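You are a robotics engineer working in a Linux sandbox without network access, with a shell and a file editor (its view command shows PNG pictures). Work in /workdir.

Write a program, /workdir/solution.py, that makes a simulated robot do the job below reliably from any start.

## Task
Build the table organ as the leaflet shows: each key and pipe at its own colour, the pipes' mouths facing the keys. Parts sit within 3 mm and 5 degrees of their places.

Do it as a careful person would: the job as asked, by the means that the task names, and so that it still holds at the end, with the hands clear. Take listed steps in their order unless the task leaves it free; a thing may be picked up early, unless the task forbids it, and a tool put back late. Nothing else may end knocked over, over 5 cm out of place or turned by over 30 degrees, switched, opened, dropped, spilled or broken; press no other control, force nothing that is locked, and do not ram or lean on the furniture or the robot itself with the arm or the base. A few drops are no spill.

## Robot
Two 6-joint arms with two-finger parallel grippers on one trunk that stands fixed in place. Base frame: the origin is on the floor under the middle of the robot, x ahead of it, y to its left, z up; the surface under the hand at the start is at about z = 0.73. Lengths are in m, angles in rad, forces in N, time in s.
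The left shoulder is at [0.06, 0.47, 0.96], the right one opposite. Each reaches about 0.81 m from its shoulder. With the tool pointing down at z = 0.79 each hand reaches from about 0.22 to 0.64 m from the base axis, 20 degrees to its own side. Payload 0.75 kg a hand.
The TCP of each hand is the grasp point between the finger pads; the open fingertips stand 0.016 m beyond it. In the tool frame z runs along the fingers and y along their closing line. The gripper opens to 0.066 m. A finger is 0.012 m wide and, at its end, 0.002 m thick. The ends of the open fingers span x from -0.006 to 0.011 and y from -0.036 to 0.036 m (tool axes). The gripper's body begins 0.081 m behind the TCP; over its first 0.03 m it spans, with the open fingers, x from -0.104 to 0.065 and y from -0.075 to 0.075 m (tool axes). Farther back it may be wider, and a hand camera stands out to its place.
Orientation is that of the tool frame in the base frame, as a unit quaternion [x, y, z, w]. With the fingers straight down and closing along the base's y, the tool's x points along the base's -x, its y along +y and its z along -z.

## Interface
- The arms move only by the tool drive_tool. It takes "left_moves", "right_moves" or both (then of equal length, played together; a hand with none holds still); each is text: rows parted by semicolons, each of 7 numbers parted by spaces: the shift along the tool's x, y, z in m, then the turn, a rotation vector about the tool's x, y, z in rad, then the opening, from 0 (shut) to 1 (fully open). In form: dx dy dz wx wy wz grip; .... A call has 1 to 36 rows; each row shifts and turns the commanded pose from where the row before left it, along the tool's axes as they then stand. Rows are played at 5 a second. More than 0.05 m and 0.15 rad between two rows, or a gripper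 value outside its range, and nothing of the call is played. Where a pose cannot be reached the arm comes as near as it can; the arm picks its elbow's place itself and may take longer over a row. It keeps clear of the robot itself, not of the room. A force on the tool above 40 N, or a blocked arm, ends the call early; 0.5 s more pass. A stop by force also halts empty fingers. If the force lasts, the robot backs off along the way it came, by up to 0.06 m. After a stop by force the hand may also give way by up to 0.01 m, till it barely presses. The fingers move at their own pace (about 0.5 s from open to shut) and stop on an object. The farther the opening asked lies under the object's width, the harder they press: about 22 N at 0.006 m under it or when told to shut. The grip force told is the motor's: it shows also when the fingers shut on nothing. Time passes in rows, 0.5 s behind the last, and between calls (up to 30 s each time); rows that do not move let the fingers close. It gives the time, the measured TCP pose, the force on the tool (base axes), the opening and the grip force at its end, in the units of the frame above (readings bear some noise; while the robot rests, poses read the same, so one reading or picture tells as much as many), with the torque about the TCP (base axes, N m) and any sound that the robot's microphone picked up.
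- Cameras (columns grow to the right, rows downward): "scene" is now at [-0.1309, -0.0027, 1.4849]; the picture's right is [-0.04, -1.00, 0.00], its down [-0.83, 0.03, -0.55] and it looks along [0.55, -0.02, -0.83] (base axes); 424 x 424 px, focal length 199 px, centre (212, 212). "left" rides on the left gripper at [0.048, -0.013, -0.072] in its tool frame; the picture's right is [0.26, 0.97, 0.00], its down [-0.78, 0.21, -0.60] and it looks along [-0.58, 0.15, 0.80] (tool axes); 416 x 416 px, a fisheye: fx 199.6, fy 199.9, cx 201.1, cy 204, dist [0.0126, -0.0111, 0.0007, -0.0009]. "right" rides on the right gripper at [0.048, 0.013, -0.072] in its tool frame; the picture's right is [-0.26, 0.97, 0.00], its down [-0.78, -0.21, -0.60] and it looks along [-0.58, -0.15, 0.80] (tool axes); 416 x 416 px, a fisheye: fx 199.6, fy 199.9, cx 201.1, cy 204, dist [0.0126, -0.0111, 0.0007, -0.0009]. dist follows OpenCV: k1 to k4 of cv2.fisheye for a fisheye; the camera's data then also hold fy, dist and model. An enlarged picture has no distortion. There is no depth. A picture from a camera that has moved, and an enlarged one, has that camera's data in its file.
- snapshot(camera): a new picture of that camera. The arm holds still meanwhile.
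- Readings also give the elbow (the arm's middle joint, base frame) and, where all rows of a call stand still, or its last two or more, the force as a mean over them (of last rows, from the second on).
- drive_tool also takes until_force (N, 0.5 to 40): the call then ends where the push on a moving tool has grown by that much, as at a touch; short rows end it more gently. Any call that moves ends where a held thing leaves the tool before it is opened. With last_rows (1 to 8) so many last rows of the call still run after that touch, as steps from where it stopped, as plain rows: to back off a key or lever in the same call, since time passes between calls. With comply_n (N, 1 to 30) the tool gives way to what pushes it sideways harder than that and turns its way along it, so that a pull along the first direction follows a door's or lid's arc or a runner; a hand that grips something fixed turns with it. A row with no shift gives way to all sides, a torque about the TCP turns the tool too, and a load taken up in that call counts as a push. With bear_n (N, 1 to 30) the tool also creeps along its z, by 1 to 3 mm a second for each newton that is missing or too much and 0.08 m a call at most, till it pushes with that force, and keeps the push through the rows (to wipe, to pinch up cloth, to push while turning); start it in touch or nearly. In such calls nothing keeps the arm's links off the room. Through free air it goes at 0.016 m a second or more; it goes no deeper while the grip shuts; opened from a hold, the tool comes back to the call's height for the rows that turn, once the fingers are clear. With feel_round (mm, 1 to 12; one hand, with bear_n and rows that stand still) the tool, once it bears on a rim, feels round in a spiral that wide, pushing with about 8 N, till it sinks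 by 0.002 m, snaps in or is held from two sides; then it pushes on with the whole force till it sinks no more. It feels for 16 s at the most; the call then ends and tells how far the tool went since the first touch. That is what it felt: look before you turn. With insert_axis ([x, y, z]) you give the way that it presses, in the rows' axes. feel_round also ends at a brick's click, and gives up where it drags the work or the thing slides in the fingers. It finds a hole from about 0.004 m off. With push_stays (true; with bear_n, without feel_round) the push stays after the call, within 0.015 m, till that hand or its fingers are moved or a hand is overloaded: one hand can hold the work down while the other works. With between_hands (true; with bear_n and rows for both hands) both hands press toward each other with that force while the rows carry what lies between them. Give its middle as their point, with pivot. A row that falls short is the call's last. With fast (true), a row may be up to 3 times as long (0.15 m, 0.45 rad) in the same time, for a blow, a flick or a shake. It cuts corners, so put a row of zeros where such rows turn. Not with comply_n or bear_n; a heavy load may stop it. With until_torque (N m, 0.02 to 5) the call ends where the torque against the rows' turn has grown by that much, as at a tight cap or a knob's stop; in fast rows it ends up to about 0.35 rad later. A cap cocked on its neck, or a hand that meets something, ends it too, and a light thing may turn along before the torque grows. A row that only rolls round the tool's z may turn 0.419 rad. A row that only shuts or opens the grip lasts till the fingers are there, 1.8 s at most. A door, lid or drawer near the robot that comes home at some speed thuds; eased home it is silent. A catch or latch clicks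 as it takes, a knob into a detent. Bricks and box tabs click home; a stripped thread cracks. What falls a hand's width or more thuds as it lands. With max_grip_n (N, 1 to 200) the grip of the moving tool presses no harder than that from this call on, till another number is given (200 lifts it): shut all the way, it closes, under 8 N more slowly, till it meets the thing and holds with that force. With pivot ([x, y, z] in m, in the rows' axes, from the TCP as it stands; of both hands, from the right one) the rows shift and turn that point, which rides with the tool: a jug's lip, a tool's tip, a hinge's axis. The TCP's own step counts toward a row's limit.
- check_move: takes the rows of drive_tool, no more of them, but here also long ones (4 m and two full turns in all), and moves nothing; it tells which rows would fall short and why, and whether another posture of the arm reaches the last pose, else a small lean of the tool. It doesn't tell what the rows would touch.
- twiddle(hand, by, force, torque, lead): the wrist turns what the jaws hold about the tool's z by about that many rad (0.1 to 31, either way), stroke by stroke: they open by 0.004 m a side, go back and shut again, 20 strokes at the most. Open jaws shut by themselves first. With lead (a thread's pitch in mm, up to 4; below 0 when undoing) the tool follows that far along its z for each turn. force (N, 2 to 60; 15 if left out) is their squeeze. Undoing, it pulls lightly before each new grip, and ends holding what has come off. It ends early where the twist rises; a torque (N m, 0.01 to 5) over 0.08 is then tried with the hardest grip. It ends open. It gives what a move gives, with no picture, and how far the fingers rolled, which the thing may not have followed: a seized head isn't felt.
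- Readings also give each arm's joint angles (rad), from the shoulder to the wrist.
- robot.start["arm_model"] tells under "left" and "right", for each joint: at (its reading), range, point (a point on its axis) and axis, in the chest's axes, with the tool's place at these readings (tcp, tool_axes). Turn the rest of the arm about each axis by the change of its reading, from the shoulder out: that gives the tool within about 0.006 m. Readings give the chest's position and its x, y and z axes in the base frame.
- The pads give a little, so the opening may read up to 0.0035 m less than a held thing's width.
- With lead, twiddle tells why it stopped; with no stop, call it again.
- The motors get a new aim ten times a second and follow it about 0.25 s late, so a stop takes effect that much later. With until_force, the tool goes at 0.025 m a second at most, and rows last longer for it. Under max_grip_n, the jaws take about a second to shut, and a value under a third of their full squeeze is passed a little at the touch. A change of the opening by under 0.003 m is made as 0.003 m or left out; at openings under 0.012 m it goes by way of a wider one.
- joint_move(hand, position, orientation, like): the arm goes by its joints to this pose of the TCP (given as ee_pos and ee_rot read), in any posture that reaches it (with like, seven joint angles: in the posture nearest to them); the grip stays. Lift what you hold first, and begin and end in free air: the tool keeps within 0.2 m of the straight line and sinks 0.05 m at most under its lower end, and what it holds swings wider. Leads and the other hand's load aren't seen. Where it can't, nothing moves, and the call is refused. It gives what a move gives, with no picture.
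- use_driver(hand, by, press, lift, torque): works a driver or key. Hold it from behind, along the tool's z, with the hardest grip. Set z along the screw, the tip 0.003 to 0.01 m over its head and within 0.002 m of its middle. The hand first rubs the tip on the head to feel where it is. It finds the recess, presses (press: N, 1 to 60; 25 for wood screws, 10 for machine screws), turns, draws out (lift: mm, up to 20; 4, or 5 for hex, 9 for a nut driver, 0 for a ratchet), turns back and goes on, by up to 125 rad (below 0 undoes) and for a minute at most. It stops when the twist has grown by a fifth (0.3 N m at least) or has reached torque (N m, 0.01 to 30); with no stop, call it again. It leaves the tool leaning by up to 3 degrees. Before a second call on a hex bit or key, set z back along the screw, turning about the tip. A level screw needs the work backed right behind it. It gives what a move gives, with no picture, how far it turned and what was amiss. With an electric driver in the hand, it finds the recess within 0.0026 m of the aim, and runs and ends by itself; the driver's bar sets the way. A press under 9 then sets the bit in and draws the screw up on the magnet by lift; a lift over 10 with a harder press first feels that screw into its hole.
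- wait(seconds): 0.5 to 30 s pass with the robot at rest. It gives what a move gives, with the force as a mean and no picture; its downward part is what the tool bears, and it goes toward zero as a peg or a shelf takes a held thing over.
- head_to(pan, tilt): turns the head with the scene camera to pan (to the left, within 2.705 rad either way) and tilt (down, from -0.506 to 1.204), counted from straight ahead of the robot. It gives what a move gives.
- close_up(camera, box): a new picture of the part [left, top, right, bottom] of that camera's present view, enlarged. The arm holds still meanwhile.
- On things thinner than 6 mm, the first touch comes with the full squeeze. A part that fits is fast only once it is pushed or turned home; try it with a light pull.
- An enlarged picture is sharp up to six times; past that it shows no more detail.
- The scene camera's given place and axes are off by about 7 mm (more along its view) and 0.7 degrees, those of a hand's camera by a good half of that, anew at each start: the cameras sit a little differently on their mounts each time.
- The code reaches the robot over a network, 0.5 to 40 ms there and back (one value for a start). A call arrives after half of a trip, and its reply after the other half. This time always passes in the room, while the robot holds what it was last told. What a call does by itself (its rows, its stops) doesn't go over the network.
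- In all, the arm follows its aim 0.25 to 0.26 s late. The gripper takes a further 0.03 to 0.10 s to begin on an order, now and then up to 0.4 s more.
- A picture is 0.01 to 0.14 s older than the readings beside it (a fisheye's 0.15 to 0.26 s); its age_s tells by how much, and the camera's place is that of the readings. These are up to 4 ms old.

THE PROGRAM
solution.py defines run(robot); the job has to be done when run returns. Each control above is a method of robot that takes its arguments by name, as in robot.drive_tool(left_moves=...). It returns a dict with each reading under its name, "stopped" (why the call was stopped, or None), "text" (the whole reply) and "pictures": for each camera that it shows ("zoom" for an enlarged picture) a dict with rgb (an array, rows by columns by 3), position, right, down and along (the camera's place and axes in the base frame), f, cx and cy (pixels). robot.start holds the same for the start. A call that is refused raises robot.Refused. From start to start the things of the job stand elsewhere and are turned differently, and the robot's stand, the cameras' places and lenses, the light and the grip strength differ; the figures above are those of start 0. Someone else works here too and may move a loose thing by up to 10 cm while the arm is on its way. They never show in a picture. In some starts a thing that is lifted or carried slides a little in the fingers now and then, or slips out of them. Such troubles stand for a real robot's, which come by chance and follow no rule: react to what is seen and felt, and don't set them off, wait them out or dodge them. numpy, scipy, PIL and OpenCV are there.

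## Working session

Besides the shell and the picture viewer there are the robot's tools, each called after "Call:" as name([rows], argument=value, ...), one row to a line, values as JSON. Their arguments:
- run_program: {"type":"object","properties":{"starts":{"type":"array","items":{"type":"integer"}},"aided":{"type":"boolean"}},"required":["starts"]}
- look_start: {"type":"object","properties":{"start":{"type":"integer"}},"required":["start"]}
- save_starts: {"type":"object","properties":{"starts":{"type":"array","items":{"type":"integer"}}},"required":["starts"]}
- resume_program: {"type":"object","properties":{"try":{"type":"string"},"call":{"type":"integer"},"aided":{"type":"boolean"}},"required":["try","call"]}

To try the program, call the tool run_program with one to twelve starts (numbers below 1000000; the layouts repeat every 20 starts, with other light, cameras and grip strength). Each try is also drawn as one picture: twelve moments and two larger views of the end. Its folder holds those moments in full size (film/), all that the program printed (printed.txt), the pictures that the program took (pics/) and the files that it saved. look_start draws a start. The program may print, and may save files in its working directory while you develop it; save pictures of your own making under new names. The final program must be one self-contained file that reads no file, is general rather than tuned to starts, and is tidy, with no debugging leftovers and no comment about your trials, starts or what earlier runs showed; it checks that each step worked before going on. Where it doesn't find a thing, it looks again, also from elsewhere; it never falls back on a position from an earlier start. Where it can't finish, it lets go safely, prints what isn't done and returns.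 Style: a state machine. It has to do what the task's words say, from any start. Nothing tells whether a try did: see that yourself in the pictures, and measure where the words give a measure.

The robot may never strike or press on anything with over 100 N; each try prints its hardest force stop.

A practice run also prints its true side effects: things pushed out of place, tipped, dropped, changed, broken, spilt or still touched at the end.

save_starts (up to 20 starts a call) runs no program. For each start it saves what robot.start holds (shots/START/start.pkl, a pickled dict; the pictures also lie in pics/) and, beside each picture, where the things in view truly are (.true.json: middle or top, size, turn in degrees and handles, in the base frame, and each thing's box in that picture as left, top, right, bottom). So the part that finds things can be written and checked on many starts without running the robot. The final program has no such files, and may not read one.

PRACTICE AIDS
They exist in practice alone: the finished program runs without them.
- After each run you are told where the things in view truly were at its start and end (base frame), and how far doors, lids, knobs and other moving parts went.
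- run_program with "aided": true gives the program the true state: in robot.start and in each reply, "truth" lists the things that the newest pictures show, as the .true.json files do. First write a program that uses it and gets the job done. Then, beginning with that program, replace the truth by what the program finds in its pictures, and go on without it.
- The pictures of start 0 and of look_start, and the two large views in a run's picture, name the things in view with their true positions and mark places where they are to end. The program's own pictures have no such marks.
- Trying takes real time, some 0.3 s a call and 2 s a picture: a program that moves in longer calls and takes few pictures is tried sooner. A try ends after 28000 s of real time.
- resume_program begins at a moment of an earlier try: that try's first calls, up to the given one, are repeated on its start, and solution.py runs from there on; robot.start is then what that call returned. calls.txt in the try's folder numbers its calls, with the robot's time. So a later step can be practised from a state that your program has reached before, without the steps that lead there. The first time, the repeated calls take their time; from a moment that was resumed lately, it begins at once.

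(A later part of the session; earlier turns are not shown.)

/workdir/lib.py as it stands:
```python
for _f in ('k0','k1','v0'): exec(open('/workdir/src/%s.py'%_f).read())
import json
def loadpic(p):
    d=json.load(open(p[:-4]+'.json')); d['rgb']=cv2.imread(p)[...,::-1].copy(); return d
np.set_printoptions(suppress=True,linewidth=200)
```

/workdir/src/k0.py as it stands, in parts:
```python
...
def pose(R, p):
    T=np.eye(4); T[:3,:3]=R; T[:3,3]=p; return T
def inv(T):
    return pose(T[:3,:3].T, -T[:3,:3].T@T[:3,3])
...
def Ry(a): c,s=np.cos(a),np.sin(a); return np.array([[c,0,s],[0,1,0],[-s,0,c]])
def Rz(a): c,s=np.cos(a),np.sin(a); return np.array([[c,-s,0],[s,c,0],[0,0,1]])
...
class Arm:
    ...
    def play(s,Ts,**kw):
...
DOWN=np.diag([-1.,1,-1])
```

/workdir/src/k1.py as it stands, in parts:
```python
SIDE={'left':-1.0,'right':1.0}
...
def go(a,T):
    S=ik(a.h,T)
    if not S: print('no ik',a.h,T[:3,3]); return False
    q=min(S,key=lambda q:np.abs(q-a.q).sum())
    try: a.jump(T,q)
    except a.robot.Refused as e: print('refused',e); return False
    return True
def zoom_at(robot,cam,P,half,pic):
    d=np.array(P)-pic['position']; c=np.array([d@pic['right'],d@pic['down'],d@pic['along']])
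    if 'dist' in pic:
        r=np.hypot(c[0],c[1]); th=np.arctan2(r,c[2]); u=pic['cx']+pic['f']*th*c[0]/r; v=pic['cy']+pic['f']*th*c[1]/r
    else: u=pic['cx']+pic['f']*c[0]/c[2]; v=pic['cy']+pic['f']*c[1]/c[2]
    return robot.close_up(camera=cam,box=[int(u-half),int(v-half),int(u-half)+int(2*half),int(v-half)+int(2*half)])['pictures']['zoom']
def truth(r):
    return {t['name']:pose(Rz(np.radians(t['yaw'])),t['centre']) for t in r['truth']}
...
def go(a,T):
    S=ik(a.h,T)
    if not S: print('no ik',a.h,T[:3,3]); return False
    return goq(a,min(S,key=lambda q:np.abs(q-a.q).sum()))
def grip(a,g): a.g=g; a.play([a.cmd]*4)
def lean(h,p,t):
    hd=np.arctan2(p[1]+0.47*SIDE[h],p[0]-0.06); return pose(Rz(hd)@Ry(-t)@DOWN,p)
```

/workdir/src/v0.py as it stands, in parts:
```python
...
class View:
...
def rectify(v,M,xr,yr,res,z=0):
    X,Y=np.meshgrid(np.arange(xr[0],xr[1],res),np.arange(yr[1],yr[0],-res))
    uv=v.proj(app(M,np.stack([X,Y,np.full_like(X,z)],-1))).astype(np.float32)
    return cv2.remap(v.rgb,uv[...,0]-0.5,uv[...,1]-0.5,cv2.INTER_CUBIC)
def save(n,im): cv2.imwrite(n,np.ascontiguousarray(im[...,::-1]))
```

```bash
cd /workdir; cat src/k0.py src/k1.py - > solution.py <<'EOF'
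def run(robot):
    log=[]
    L=Arm(robot,'left'); R=Arm(robot,'right'); W=truth(robot.start)
    def park(a): go(a,pose(DOWN,[0.25,-0.62*SIDE[a.h],1.12]))
    def snap(a,tag):
        p=robot.snapshot(camera=a.h)['pictures'][a.h]; log.append((tag,a.h,a.r,p)); return p
    def zs(a,tag,P,half):
        p=snap(a,tag); log.append((tag+' zoom',a.h,a.r,zoom_at(robot,a.h,P,half,p)))
    def up(T,d): N=T.copy(); N[2,3]+=d; return N
    for a in (L,R):
        T=a.T; T[2,3]=1.07; go(a,T); park(a)
    # fingers at several openings
    for a in (R,L):
        go(a,pose(DOWN,[0.55,-0.62*SIDE[a.h],0.84]) if a is R else pose(DOWN,[0.45,0.66,0.86]))
        for g in (1,0.66,0.33,0.0):
            grip(a,g); a.play([a.cmd]*2); snap(a,'finger%.2f'%g)
        grip(a,1); park(a)
    robot.head_to(pan=0,tilt=0.5); sc=robot.snapshot(camera='scene')['pictures']['scene']
    half=sc['f']/199*35
    P=sc['position']+0.55*sc['along']+[0,-0.1,0]
    v=(P-sc['position']); v/=np.linalg.norm(v); zt=np.cross([0,0,1],v); zt/=np.linalg.norm(zt)
    def showpose(Rt,p): return pose(Rt,p)
    for ang in (0,np.pi/2):
        Rt=np.array([np.cross(v,zt),v,zt]).T@Rz(ang)
        if go(R,pose(Rt,P+0.1*zt)):
            log.append(('sil','right',R.r,zoom_at(robot,'scene',P+0.01*zt,half*1.4,sc)))
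    park(R)
    # red pipe
    Pp=W['red lipped organ pipe']; T=pose(Pp[:3,:3]@Rz(np.pi/2)@Ry(-0.5)@DOWN,[Pp[0,3],Pp[1,3],0.937])
    go(L,up(T,0.09)); snap(L,'pipe above'); L.play([up(T,0.04)]*2); snap(L,'pipe above');  L.play([T,T]); snap(L,'pipe at'); grip(L,0); snap(L,'pipe grip'); print(L.r['left_gripper_width'])
    L.play([up(T,0.01*i) for i in range(1,12)]); snap(L,'pipe lifted')
    Rt=Ry(-1.0)@Rz(-np.pi/2)@Ry(-0.5)@DOWN
    for Rt in (Rz(-1.3)@Ry(-0.9)@DOWN,):
        go(L,pose(Rt,[0.33,0.05,1.22])); log.append(('pipe show','left',L.r,zoom_at(robot,'scene',[0.33,0.03,1.13],half*1.3,sc)))
        ft=L.T[:3,3]+L.T[:3,:3]@(Ry(-0.5)@DOWN).T@[0,0,-0.17]
        log.append(('pipe foot','left',L.r,zoom_at(robot,'scene',ft,half*0.6,sc)))
    # chest details, rail foot
    C=W['organ wind chest']
    def cp(x,y,z): return (C@[x,y,z+0.031,1])[:3]
    go(R,lean('right',cp(0.12,-0.06,0.12),0.3))
    go(R,pose(Rz(0.2)@Ry(-0.3)@DOWN,cp(0.135,-0.0,0.045))); zs(R,'slot',cp(0.14,-0.015,0),80)
    go(R,pose(Rz(0.2)@Ry(-0.1)@DOWN,cp(0.15,0.06,0.05))); zs(R,'slot',cp(0.145,0.057,0),70)
    go(R,lean('right',cp(0.12,-0.06,0.12),0.3))
    K=W['green organ key']; go(R,pose(K[:3,:3]@Rz(np.pi/2)@DOWN,K[:3,3]+[0,0,0.1])); go(R,pose(K[:3,:3]@Rz(np.pi/2)@DOWN,K[:3,3]+[0,0,0.04])); zs(R,'key',K[:3,3],100)
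    go(R,pose(K[:3,:3]@Rz(np.pi/2)@DOWN,K[:3,3]+[0,0,0.1]))
    B=W['black key rail']; T=pose(B[:3,:3]@Rz(np.pi)@Ry(-0.0)@DOWN,B[:3,3]+[0,0,0.022])
    go(R,up(T,0.1)); snap(R,'rail above'); R.play([up(T,0.04)]*2); snap(R,'rail above'); R.play([T,T]); snap(R,'rail at'); grip(R,0); print(R.r['right_gripper_width']); snap(R,'rail grip')
    R.play([up(T,0.01*i) for i in range(1,14)]); snap(R,'rail lifted')
    go(L,pose(Rz(-0.3)@Ry(-0.9)@DOWN,[0.4,0.42,1.22]))
    T2=pose(Ry(-0.5)@T[:3,:3],[0.2,-0.1,1.12])
    if go(R,T2):
        robot.head_to(pan=0,tilt=0.8); sc=robot.snapshot(camera='scene')['pictures']['scene']
        for e in (1,-1):
            log.append(('rail foot','right',R.r,zoom_at(robot,'scene',(R.T@[e*0.155,0,0.015,1])[:3],half*0.6,sc)))
    pickle.dump((log,robot.start['truth'],L.r['truth']),open('log.pkl','wb'))
EOF
```

```text
(no output)
```

Call:
run_program(starts=[2], aided=true)

```text
start 2: the program ran to its end; ended at 89 s after 95 calls; force stops 0; side effects: organ rail is still touched; organ pipe is still touched; picture: runs/009_start2/film.png
truly, at the start (base frame, m): organ wind chest middle [0.482, 0.022, 0.769], turned -92.0 degrees; black key rail middle [0.259, 0.022, 0.748], turned -91.0 degrees; pipe rack board middle [0.342, 0.027, 0.75], turned -85.0 degrees; red organ key middle [0.532, -0.27, 0.738], turned -80.0 degrees; orange organ key middle [0.461, -0.406, 0.738], turned -96.0 degrees; yellow organ key middle [0.514, -0.485, 0.738], turned -178.0 degrees; green organ key middle [0.362, -0.231, 0.738], turned -106.0 degrees; teal organ key middle [0.278, -0.462, 0.738], turned 36.0 degrees; blue organ key middle [0.505, -0.341, 0.738], turned -114.0 degrees; purple organ key middle [0.378, -0.33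, 0.738], turned -81.0 degrees; pink organ key middle [0.477, -0.203, 0.738], turned -100.0 degrees; red lipped organ pipe middle [0.55, 0.339, 0.841], turned -65.0 degrees; orange lipped organ pipe middle [0.515, 0.451, 0.833], turned -87.0 degrees; yellow lipped organ pipe middle [0.567, 0.284, 0.825], turned -68.0 degrees; green lipped organ pipe middle [0.532, 0.394, 0.821], turned -53.0 degrees; teal lipped organ pipe middle [0.463, 0.374, 0.815], turned -79.0 degrees
truly, at the end (base frame, m): organ wind chest middle [0.482, 0.022, 0.769], turned -92.0 degrees; black key rail middle [0.209, -0.092, 1.09], turned -90.0 degrees; pipe rack board middle [0.342, 0.027, 0.75], turned -85.0 degrees; green organ key middle [0.362, -0.231, 0.738], turned -106.0 degrees; teal organ key middle [0.278, -0.462, 0.738], turned 36.0 degrees; purple organ key middle [0.378, -0.33, 0.738], turned -81.0 degrees; red lipped organ pipe middle [0.433, 0.418, 1.114], turned -108.0 degrees; orange lipped organ pipe middle [0.514, 0.451, 0.833], turned -87.0 degrees; yellow lipped organ pipe middle [0.563, 0.287, 0.825], turned -59.0 degrees; green lipped organ pipe middle [0.532, 0.395, 0.821], turned -53.0 degrees; teal lipped organ pipe middle [0.463, 0.374, 0.815], turned -79.0 degrees; blue lipped organ pipe middle [0.498, 0.263, 0.809], turned -61.0 degrees; purple lipped organ pipe middle [0.446, 0.429, 0.804], turned -91.0 degrees; pink lipped organ pipe middle [0.481, 0.318, 0.802], turned -70.0 degrees
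0.0254
0.0314
```

```bash
cd /workdir; cat >> lib.py <<'EOF'
def grid(ims,cols,h=424,names=None):
    ims=[np.ascontiguousarray(cv2.resize(i,(int(round(i.shape[1]*h/i.shape[0])),h),interpolation=cv2.INTER_CUBIC)) for i in ims]
    w=max(i.shape[1] for i in ims); ims=[np.pad(i,((0,0),(0,w-i.shape[1]),(0,0))) for i in ims]
    for i,n in zip(ims,names or []): cv2.putText(i,str(n),(3,14),0,0.45,(255,255,0),1)
    while len(ims)%cols: ims.append(np.zeros_like(ims[0]))
    return np.vstack([np.hstack(ims[i:i+cols]) for i in range(0,len(ims),cols)])
EOF
python3 - <<'EOF'
exec(open('lib.py').read())
log=pickle.load(open('runs/009_start2/log.pkl','rb'))[0]
print([(i,l[0]) for i,l in enumerate(log)])
S=[l for l in log if l[0] in('sil','pipe show','pipe foot','rail foot') or 'zoom' in l[0]]
save('tmp/a.png',grid([l[3]['rgb'] for l in S],3,500,[l[0] for l in S]))
EOF
```

```text
[(0, 'finger1.00'), (1, 'finger0.66'), (2, 'finger0.33'), (3, 'finger0.00'), (4, 'finger1.00'), (5, 'finger0.66'), (6, 'finger0.33'), (7, 'finger0.00'), (8, 'sil'), (9, 'sil'), (10, 'pipe above'), (11, 'pipe above'), (12, 'pipe at'), (13, 'pipe grip'), (14, 'pipe lifted'), (15, 'pipe show'), (16, 'pipe foot'), (17, 'slot'), (18, 'slot zoom'), (19, 'slot'), (20, 'slot zoom'), (21, 'key'), (22, 'key zoom'), (23, 'rail above'), (24, 'rail above'), (25, 'rail at'), (26, 'rail grip'), (27, 'rail lifted'), (28, 'rail foot'), (29, 'rail foot')]
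```

View /workdir/tmp/a.png

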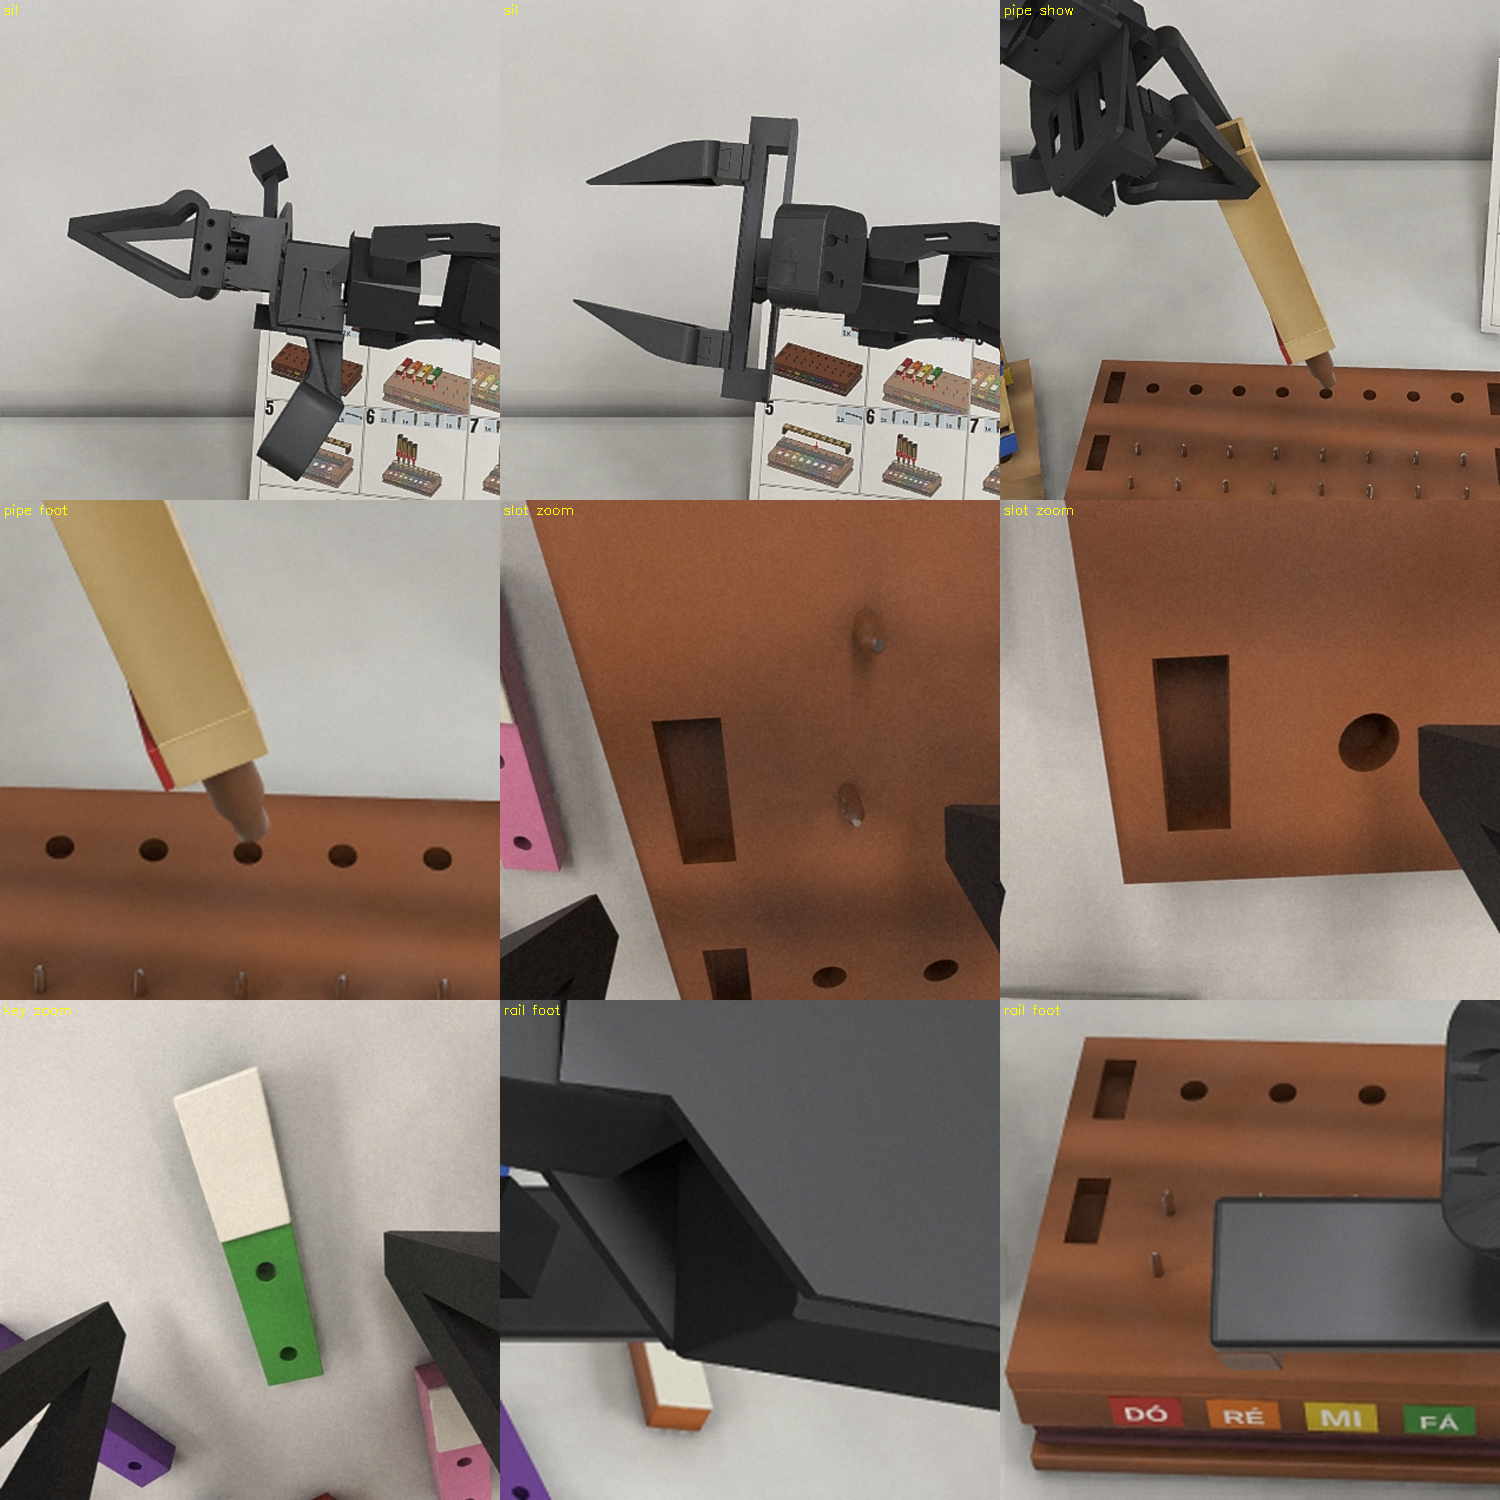

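```bash
cd /workdir; cat >> lib.py <<'EOF'
def ruled(im,xr,yr,res,step=10):
    im=np.ascontiguousarray(im); o=im.copy()
    for x in range(int(np.ceil(xr[0]*1e3/step))*step,int(xr[1]*1e3),step):
        u=int(round((x/1e3-xr[0])/res)); cv2.line(o,(u,0),(u,im.shape[0]),(0,255,255))
        if x%(2*step)==0: cv2.putText(im,str(x),(u-10,12),0,0.38,(255,0,0)); cv2.putText(o,str(x),(u-10,12),0,0.38,(255,0,0))
    for y in range(int(np.ceil(yr[0]*1e3/step))*step,int(yr[1]*1e3),step):
        u=int(round((yr[1]-y/1e3)/res)); cv2.line(o,(0,u),(im.shape[1],u),(0,255,255))
        if y%(2*step)==0: cv2.putText(im,str(y),(2,u+3),0,0.38,(255,0,0)); cv2.putText(o,str(y),(2,u+3),0,0.38,(255,0,0))
    return (im*0.75+o*0.25).astype(np.uint8)
def readT(r,h): return pose(Rot.from_quat(r[h+'_ee_rot']).as_matrix(),r[h+'_ee_pos'])
EOF
python3 - <<'EOF'
exec(open('lib.py').read())
log=pickle.load(open('runs/009_start2/log.pkl','rb'))[0]
out=[]
for i,A,tips,z in ((8,np.array([[0,1,0],[0,0,1],[1,0,0.]]),[(69,227)],-0.034),(9,np.array([[0,0,-1],[0,1,0],[1,0,0.]]),[(86,182),(73,300)],0)):
    v=View(log[i][3]); v.rgb=(255*(v.rgb/255.)**0.6).astype(np.uint8); T=inv(v.T)@readT(log[i][2],'right')
    M=T@pose(A,[0,0,0])
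    xr=(-0.24,0.04); yr=(-0.16,0.10) if i==8 else (-0.13,0.13)
    # correct the reading by a tilt and shift that bring the fingertips to their place
    if i==8: M=M@pose(Rz(np.radians(-5.0)),[0.001,-0.003,0])
    else: M=M@pose(Rz(np.radians(-4.0)),[0.001,-0.002,0])
    out.append(ruled(rectify(v,M,xr,yr,0.0004,z*0),xr,yr,0.0004))
save('tmp/a.png',np.hstack(out))
EOF
```

```text
(no output)
```

View /workdir/tmp/a.png

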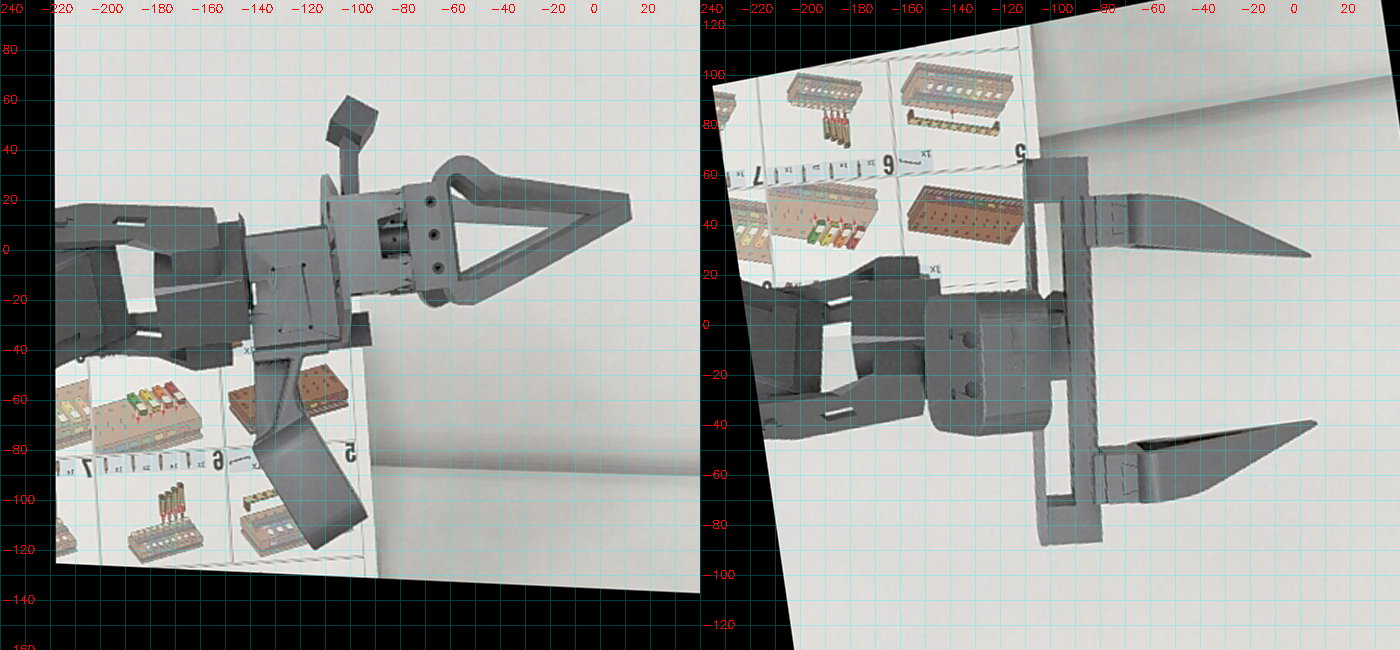

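```bash
cd /workdir; python3 - <<'EOF'
exec(open('lib.py').read())
log=pickle.load(open('runs/009_start2/log.pkl','rb'))[0]
S=[log[i] for i in (0,3,10,13,14,23,26,27)]
save('tmp/a.png',grid([l[3]['rgb'] for l in S],4,416,[l[0] for l in S]))
EOF
```

```text
(no output)
```

View /workdir/tmp/a.png

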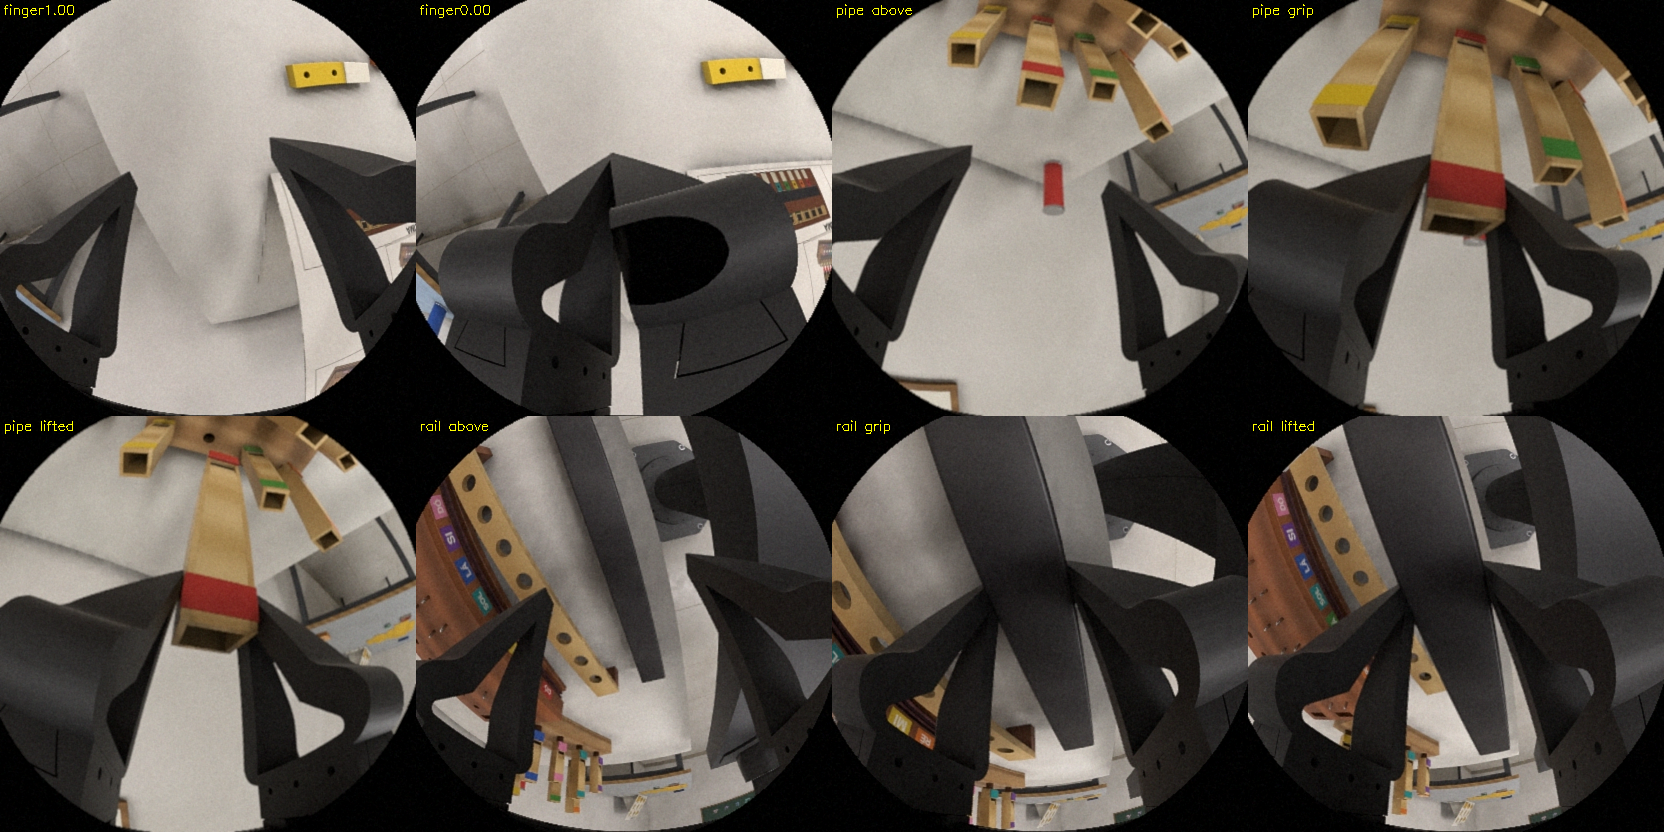

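```bash
cd /workdir; cat > t1.py <<'EOF'
exec(open('lib.py').read())
import glob
def white(rgb):
    p=rgb[::4,::4].reshape(-1,3).astype(float); m=p.max(1); s=(m-p.min(1))/(m+1)
    p=p[(s<0.25)&(m>70)]; 
    g=p.sum(1); lo,hi=np.percentile(g,[55,90]); return np.median(p[(g>=lo)&(g<=hi)],0)
names=['red','orange','yellow','green','teal','blue','purple','pink']
for d in sorted(glob.glob('runs/008_*')):
    log,t0,t1=pickle.load(open(d+'/log.pkl','rb'))
    print(d[9:],' '.join(l[1][0]+str(white(l[3]['rgb']).astype(int)).replace(' ',',') for l in log))
# colour clusters by hue in head tile of keys and hand pictures
for d in sorted(glob.glob('runs/008_*')):
    log,t0,t1=pickle.load(open(d+'/log.pkl','rb'))
    W={t['name']:pose(Rz(np.radians(t['yaw'])),t['centre']) for t in t0}
    for l in (log[2],log[3]):
        v=View(l[3]); im=v.rgb/white(v.rgb); o=[]
        hsv=cv2.cvtColor(np.float32(im),cv2.COLOR_RGB2HSV)
        sm=cv2.GaussianBlur(np.float32(im),(0,0),1.0); gr=np.abs(cv2.Laplacian(sm,cv2.CV_32F)).sum(2)+np.hypot(cv2.Sobel(sm,cv2.CV_32F,1,0),cv2.Sobel(sm,cv2.CV_32F,0,1)).sum(2)/8
        rng={'red':(350,8),'orange':(15,30),'yellow':(42,60),'green':(95,140),'teal':(165,195),'blue':(210,235),'purple':(255,285),'pink':(320,345)}
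        for n in names:
            a,b=rng[n]; h=hsv[...,0]; m=((h>a)&(h<b) if a<b else (h>a)|(h<b))&(hsv[...,1]>0.3)&(hsv[...,2]>0.3)&(gr<0.06)
            if n=='orange': m&=hsv[...,2]>0.75
            if n=='yellow': m&=hsv[...,1]>0.6
            o.append(n[:2]+':'+(','.join('%d'%x for x in np.median(im[m],0)*100) if m.sum()>8 else '-'))
        print(d[14:],l[1][0],' '.join(o))
EOF
python3 t1.py
```

```text
start0 s[210,194,177] s[207,191,174] s[217,201,184] r[229,216,201] r[233,220,203] r[224,210,194] r[218,204,188] l[224,213,201] l[211,201,191]
start1 s[184,182,173] s[178,175,166] s[195,193,183] r[175,179,173] r[197,203,196] r[180,183,177] r[180,183,176] l[205,202,192] l[214,211,201]
start10 s[214,207,197] s[210,203,194] s[213,206,197] r[199,199,191] r[202,202,193] r[200,198,191] r[209,208,200] l[192,201,198]
start14 s[201,199,189] s[205,203,194] s[219,217,208] r[201,201,194] r[224,224,217] r[228,227,220] r[169,167,160] l[208,213,210] l[195,199,197]
start18 s[186,190,193] s[189,194,196] s[193,198,200] r[186,186,181] r[221,221,215] r[225,223,217] r[184,183,177] l[216,212,201] l[219,215,205]
start3 s[190,182,170] s[187,179,167] s[198,190,178] r[203,199,184] r[189,185,171] r[202,196,181] r[194,189,174] l[208,203,188] l[207,203,190]
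start8 s[164,159,157] s[158,154,152] s[171,167,166] r[168,168,165] r[181,182,178] r[167,166,163] r[147,146,143] l[191,189,187] l[177,175,174]
start9 s[208,206,200] s[212,210,204] s[214,212,205] r[205,206,203] r[226,227,223] r[217,217,214] r[213,213,210] l[176,178,178]
0 s re:85,28,25 or:105,59,24 ye:100,87,26 gr:39,74,34 te:23,70,72 bl:27,44,84 pu:56,34,76 pi:98,60,77
0 r re:- or:99,56,23 ye:89,77,25 gr:39,73,34 te:24,69,71 bl:23,36,68 pu:55,34,74 pi:92,56,72
1 s re:85,30,27 or:104,58,24 ye:95,81,25 gr:35,68,32 te:21,60,62 bl:26,44,83 pu:54,33,74 pi:98,61,78
1 r re:87,30,28 or:104,58,24 ye:- gr:24,40,21 te:21,65,68 bl:25,41,78 pu:31,21,40 pi:100,62,80
10 s re:84,29,26 or:102,57,24 ye:100,86,27 gr:39,75,35 te:23,67,70 bl:20,30,54 pu:55,34,75 pi:103,64,82
10 r re:- or:106,61,26 ye:- gr:- te:21,56,58 bl:- pu:48,29,65 pi:104,66,84
14 s re:84,30,27 or:91,52,23 ye:100,88,27 gr:37,72,34 te:21,64,66 bl:26,44,83 pu:54,34,75 pi:102,64,82
14 r re:93,36,33 or:99,55,25 ye:100,86,28 gr:38,74,34 te:26,69,71 bl:32,49,89 pu:57,35,78 pi:-
18 s re:83,29,27 or:101,58,25 ye:95,82,26 gr:37,73,34 te:20,60,62 bl:25,42,83 pu:54,33,75 pi:101,62,80
18 r re:- or:104,58,25 ye:- gr:26,45,23 te:24,68,70 bl:30,44,78 pu:57,36,78 pi:-
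3 s re:87,30,28 or:106,58,24 ye:103,88,25 gr:39,75,34 te:20,62,64 bl:26,43,82 pu:56,34,76 pi:95,57,74
3 r re:82,29,26 or:99,55,23 ye:51,43,12 gr:36,70,32 te:30,68,70 bl:20,29,52 pu:53,33,73 pi:68,40,52
8 s re:87,29,27 or:107,59,25 ye:101,87,26 gr:37,73,33 te:19,64,67 bl:26,43,84 pu:54,34,76 pi:96,58,75
8 r re:86,30,29 or:109,60,26 ye:92,79,25 gr:38,75,35 te:22,71,74 bl:26,40,74 pu:52,32,73 pi:90,56,71
9 s re:85,30,28 or:96,53,23 ye:96,83,27 gr:39,75,36 te:22,66,68 bl:24,40,77 pu:53,33,73 pi:104,65,83
9 r re:- or:92,51,22 ye:- gr:39,74,34 te:20,59,61 bl:14,22,42 pu:- pi:-
```

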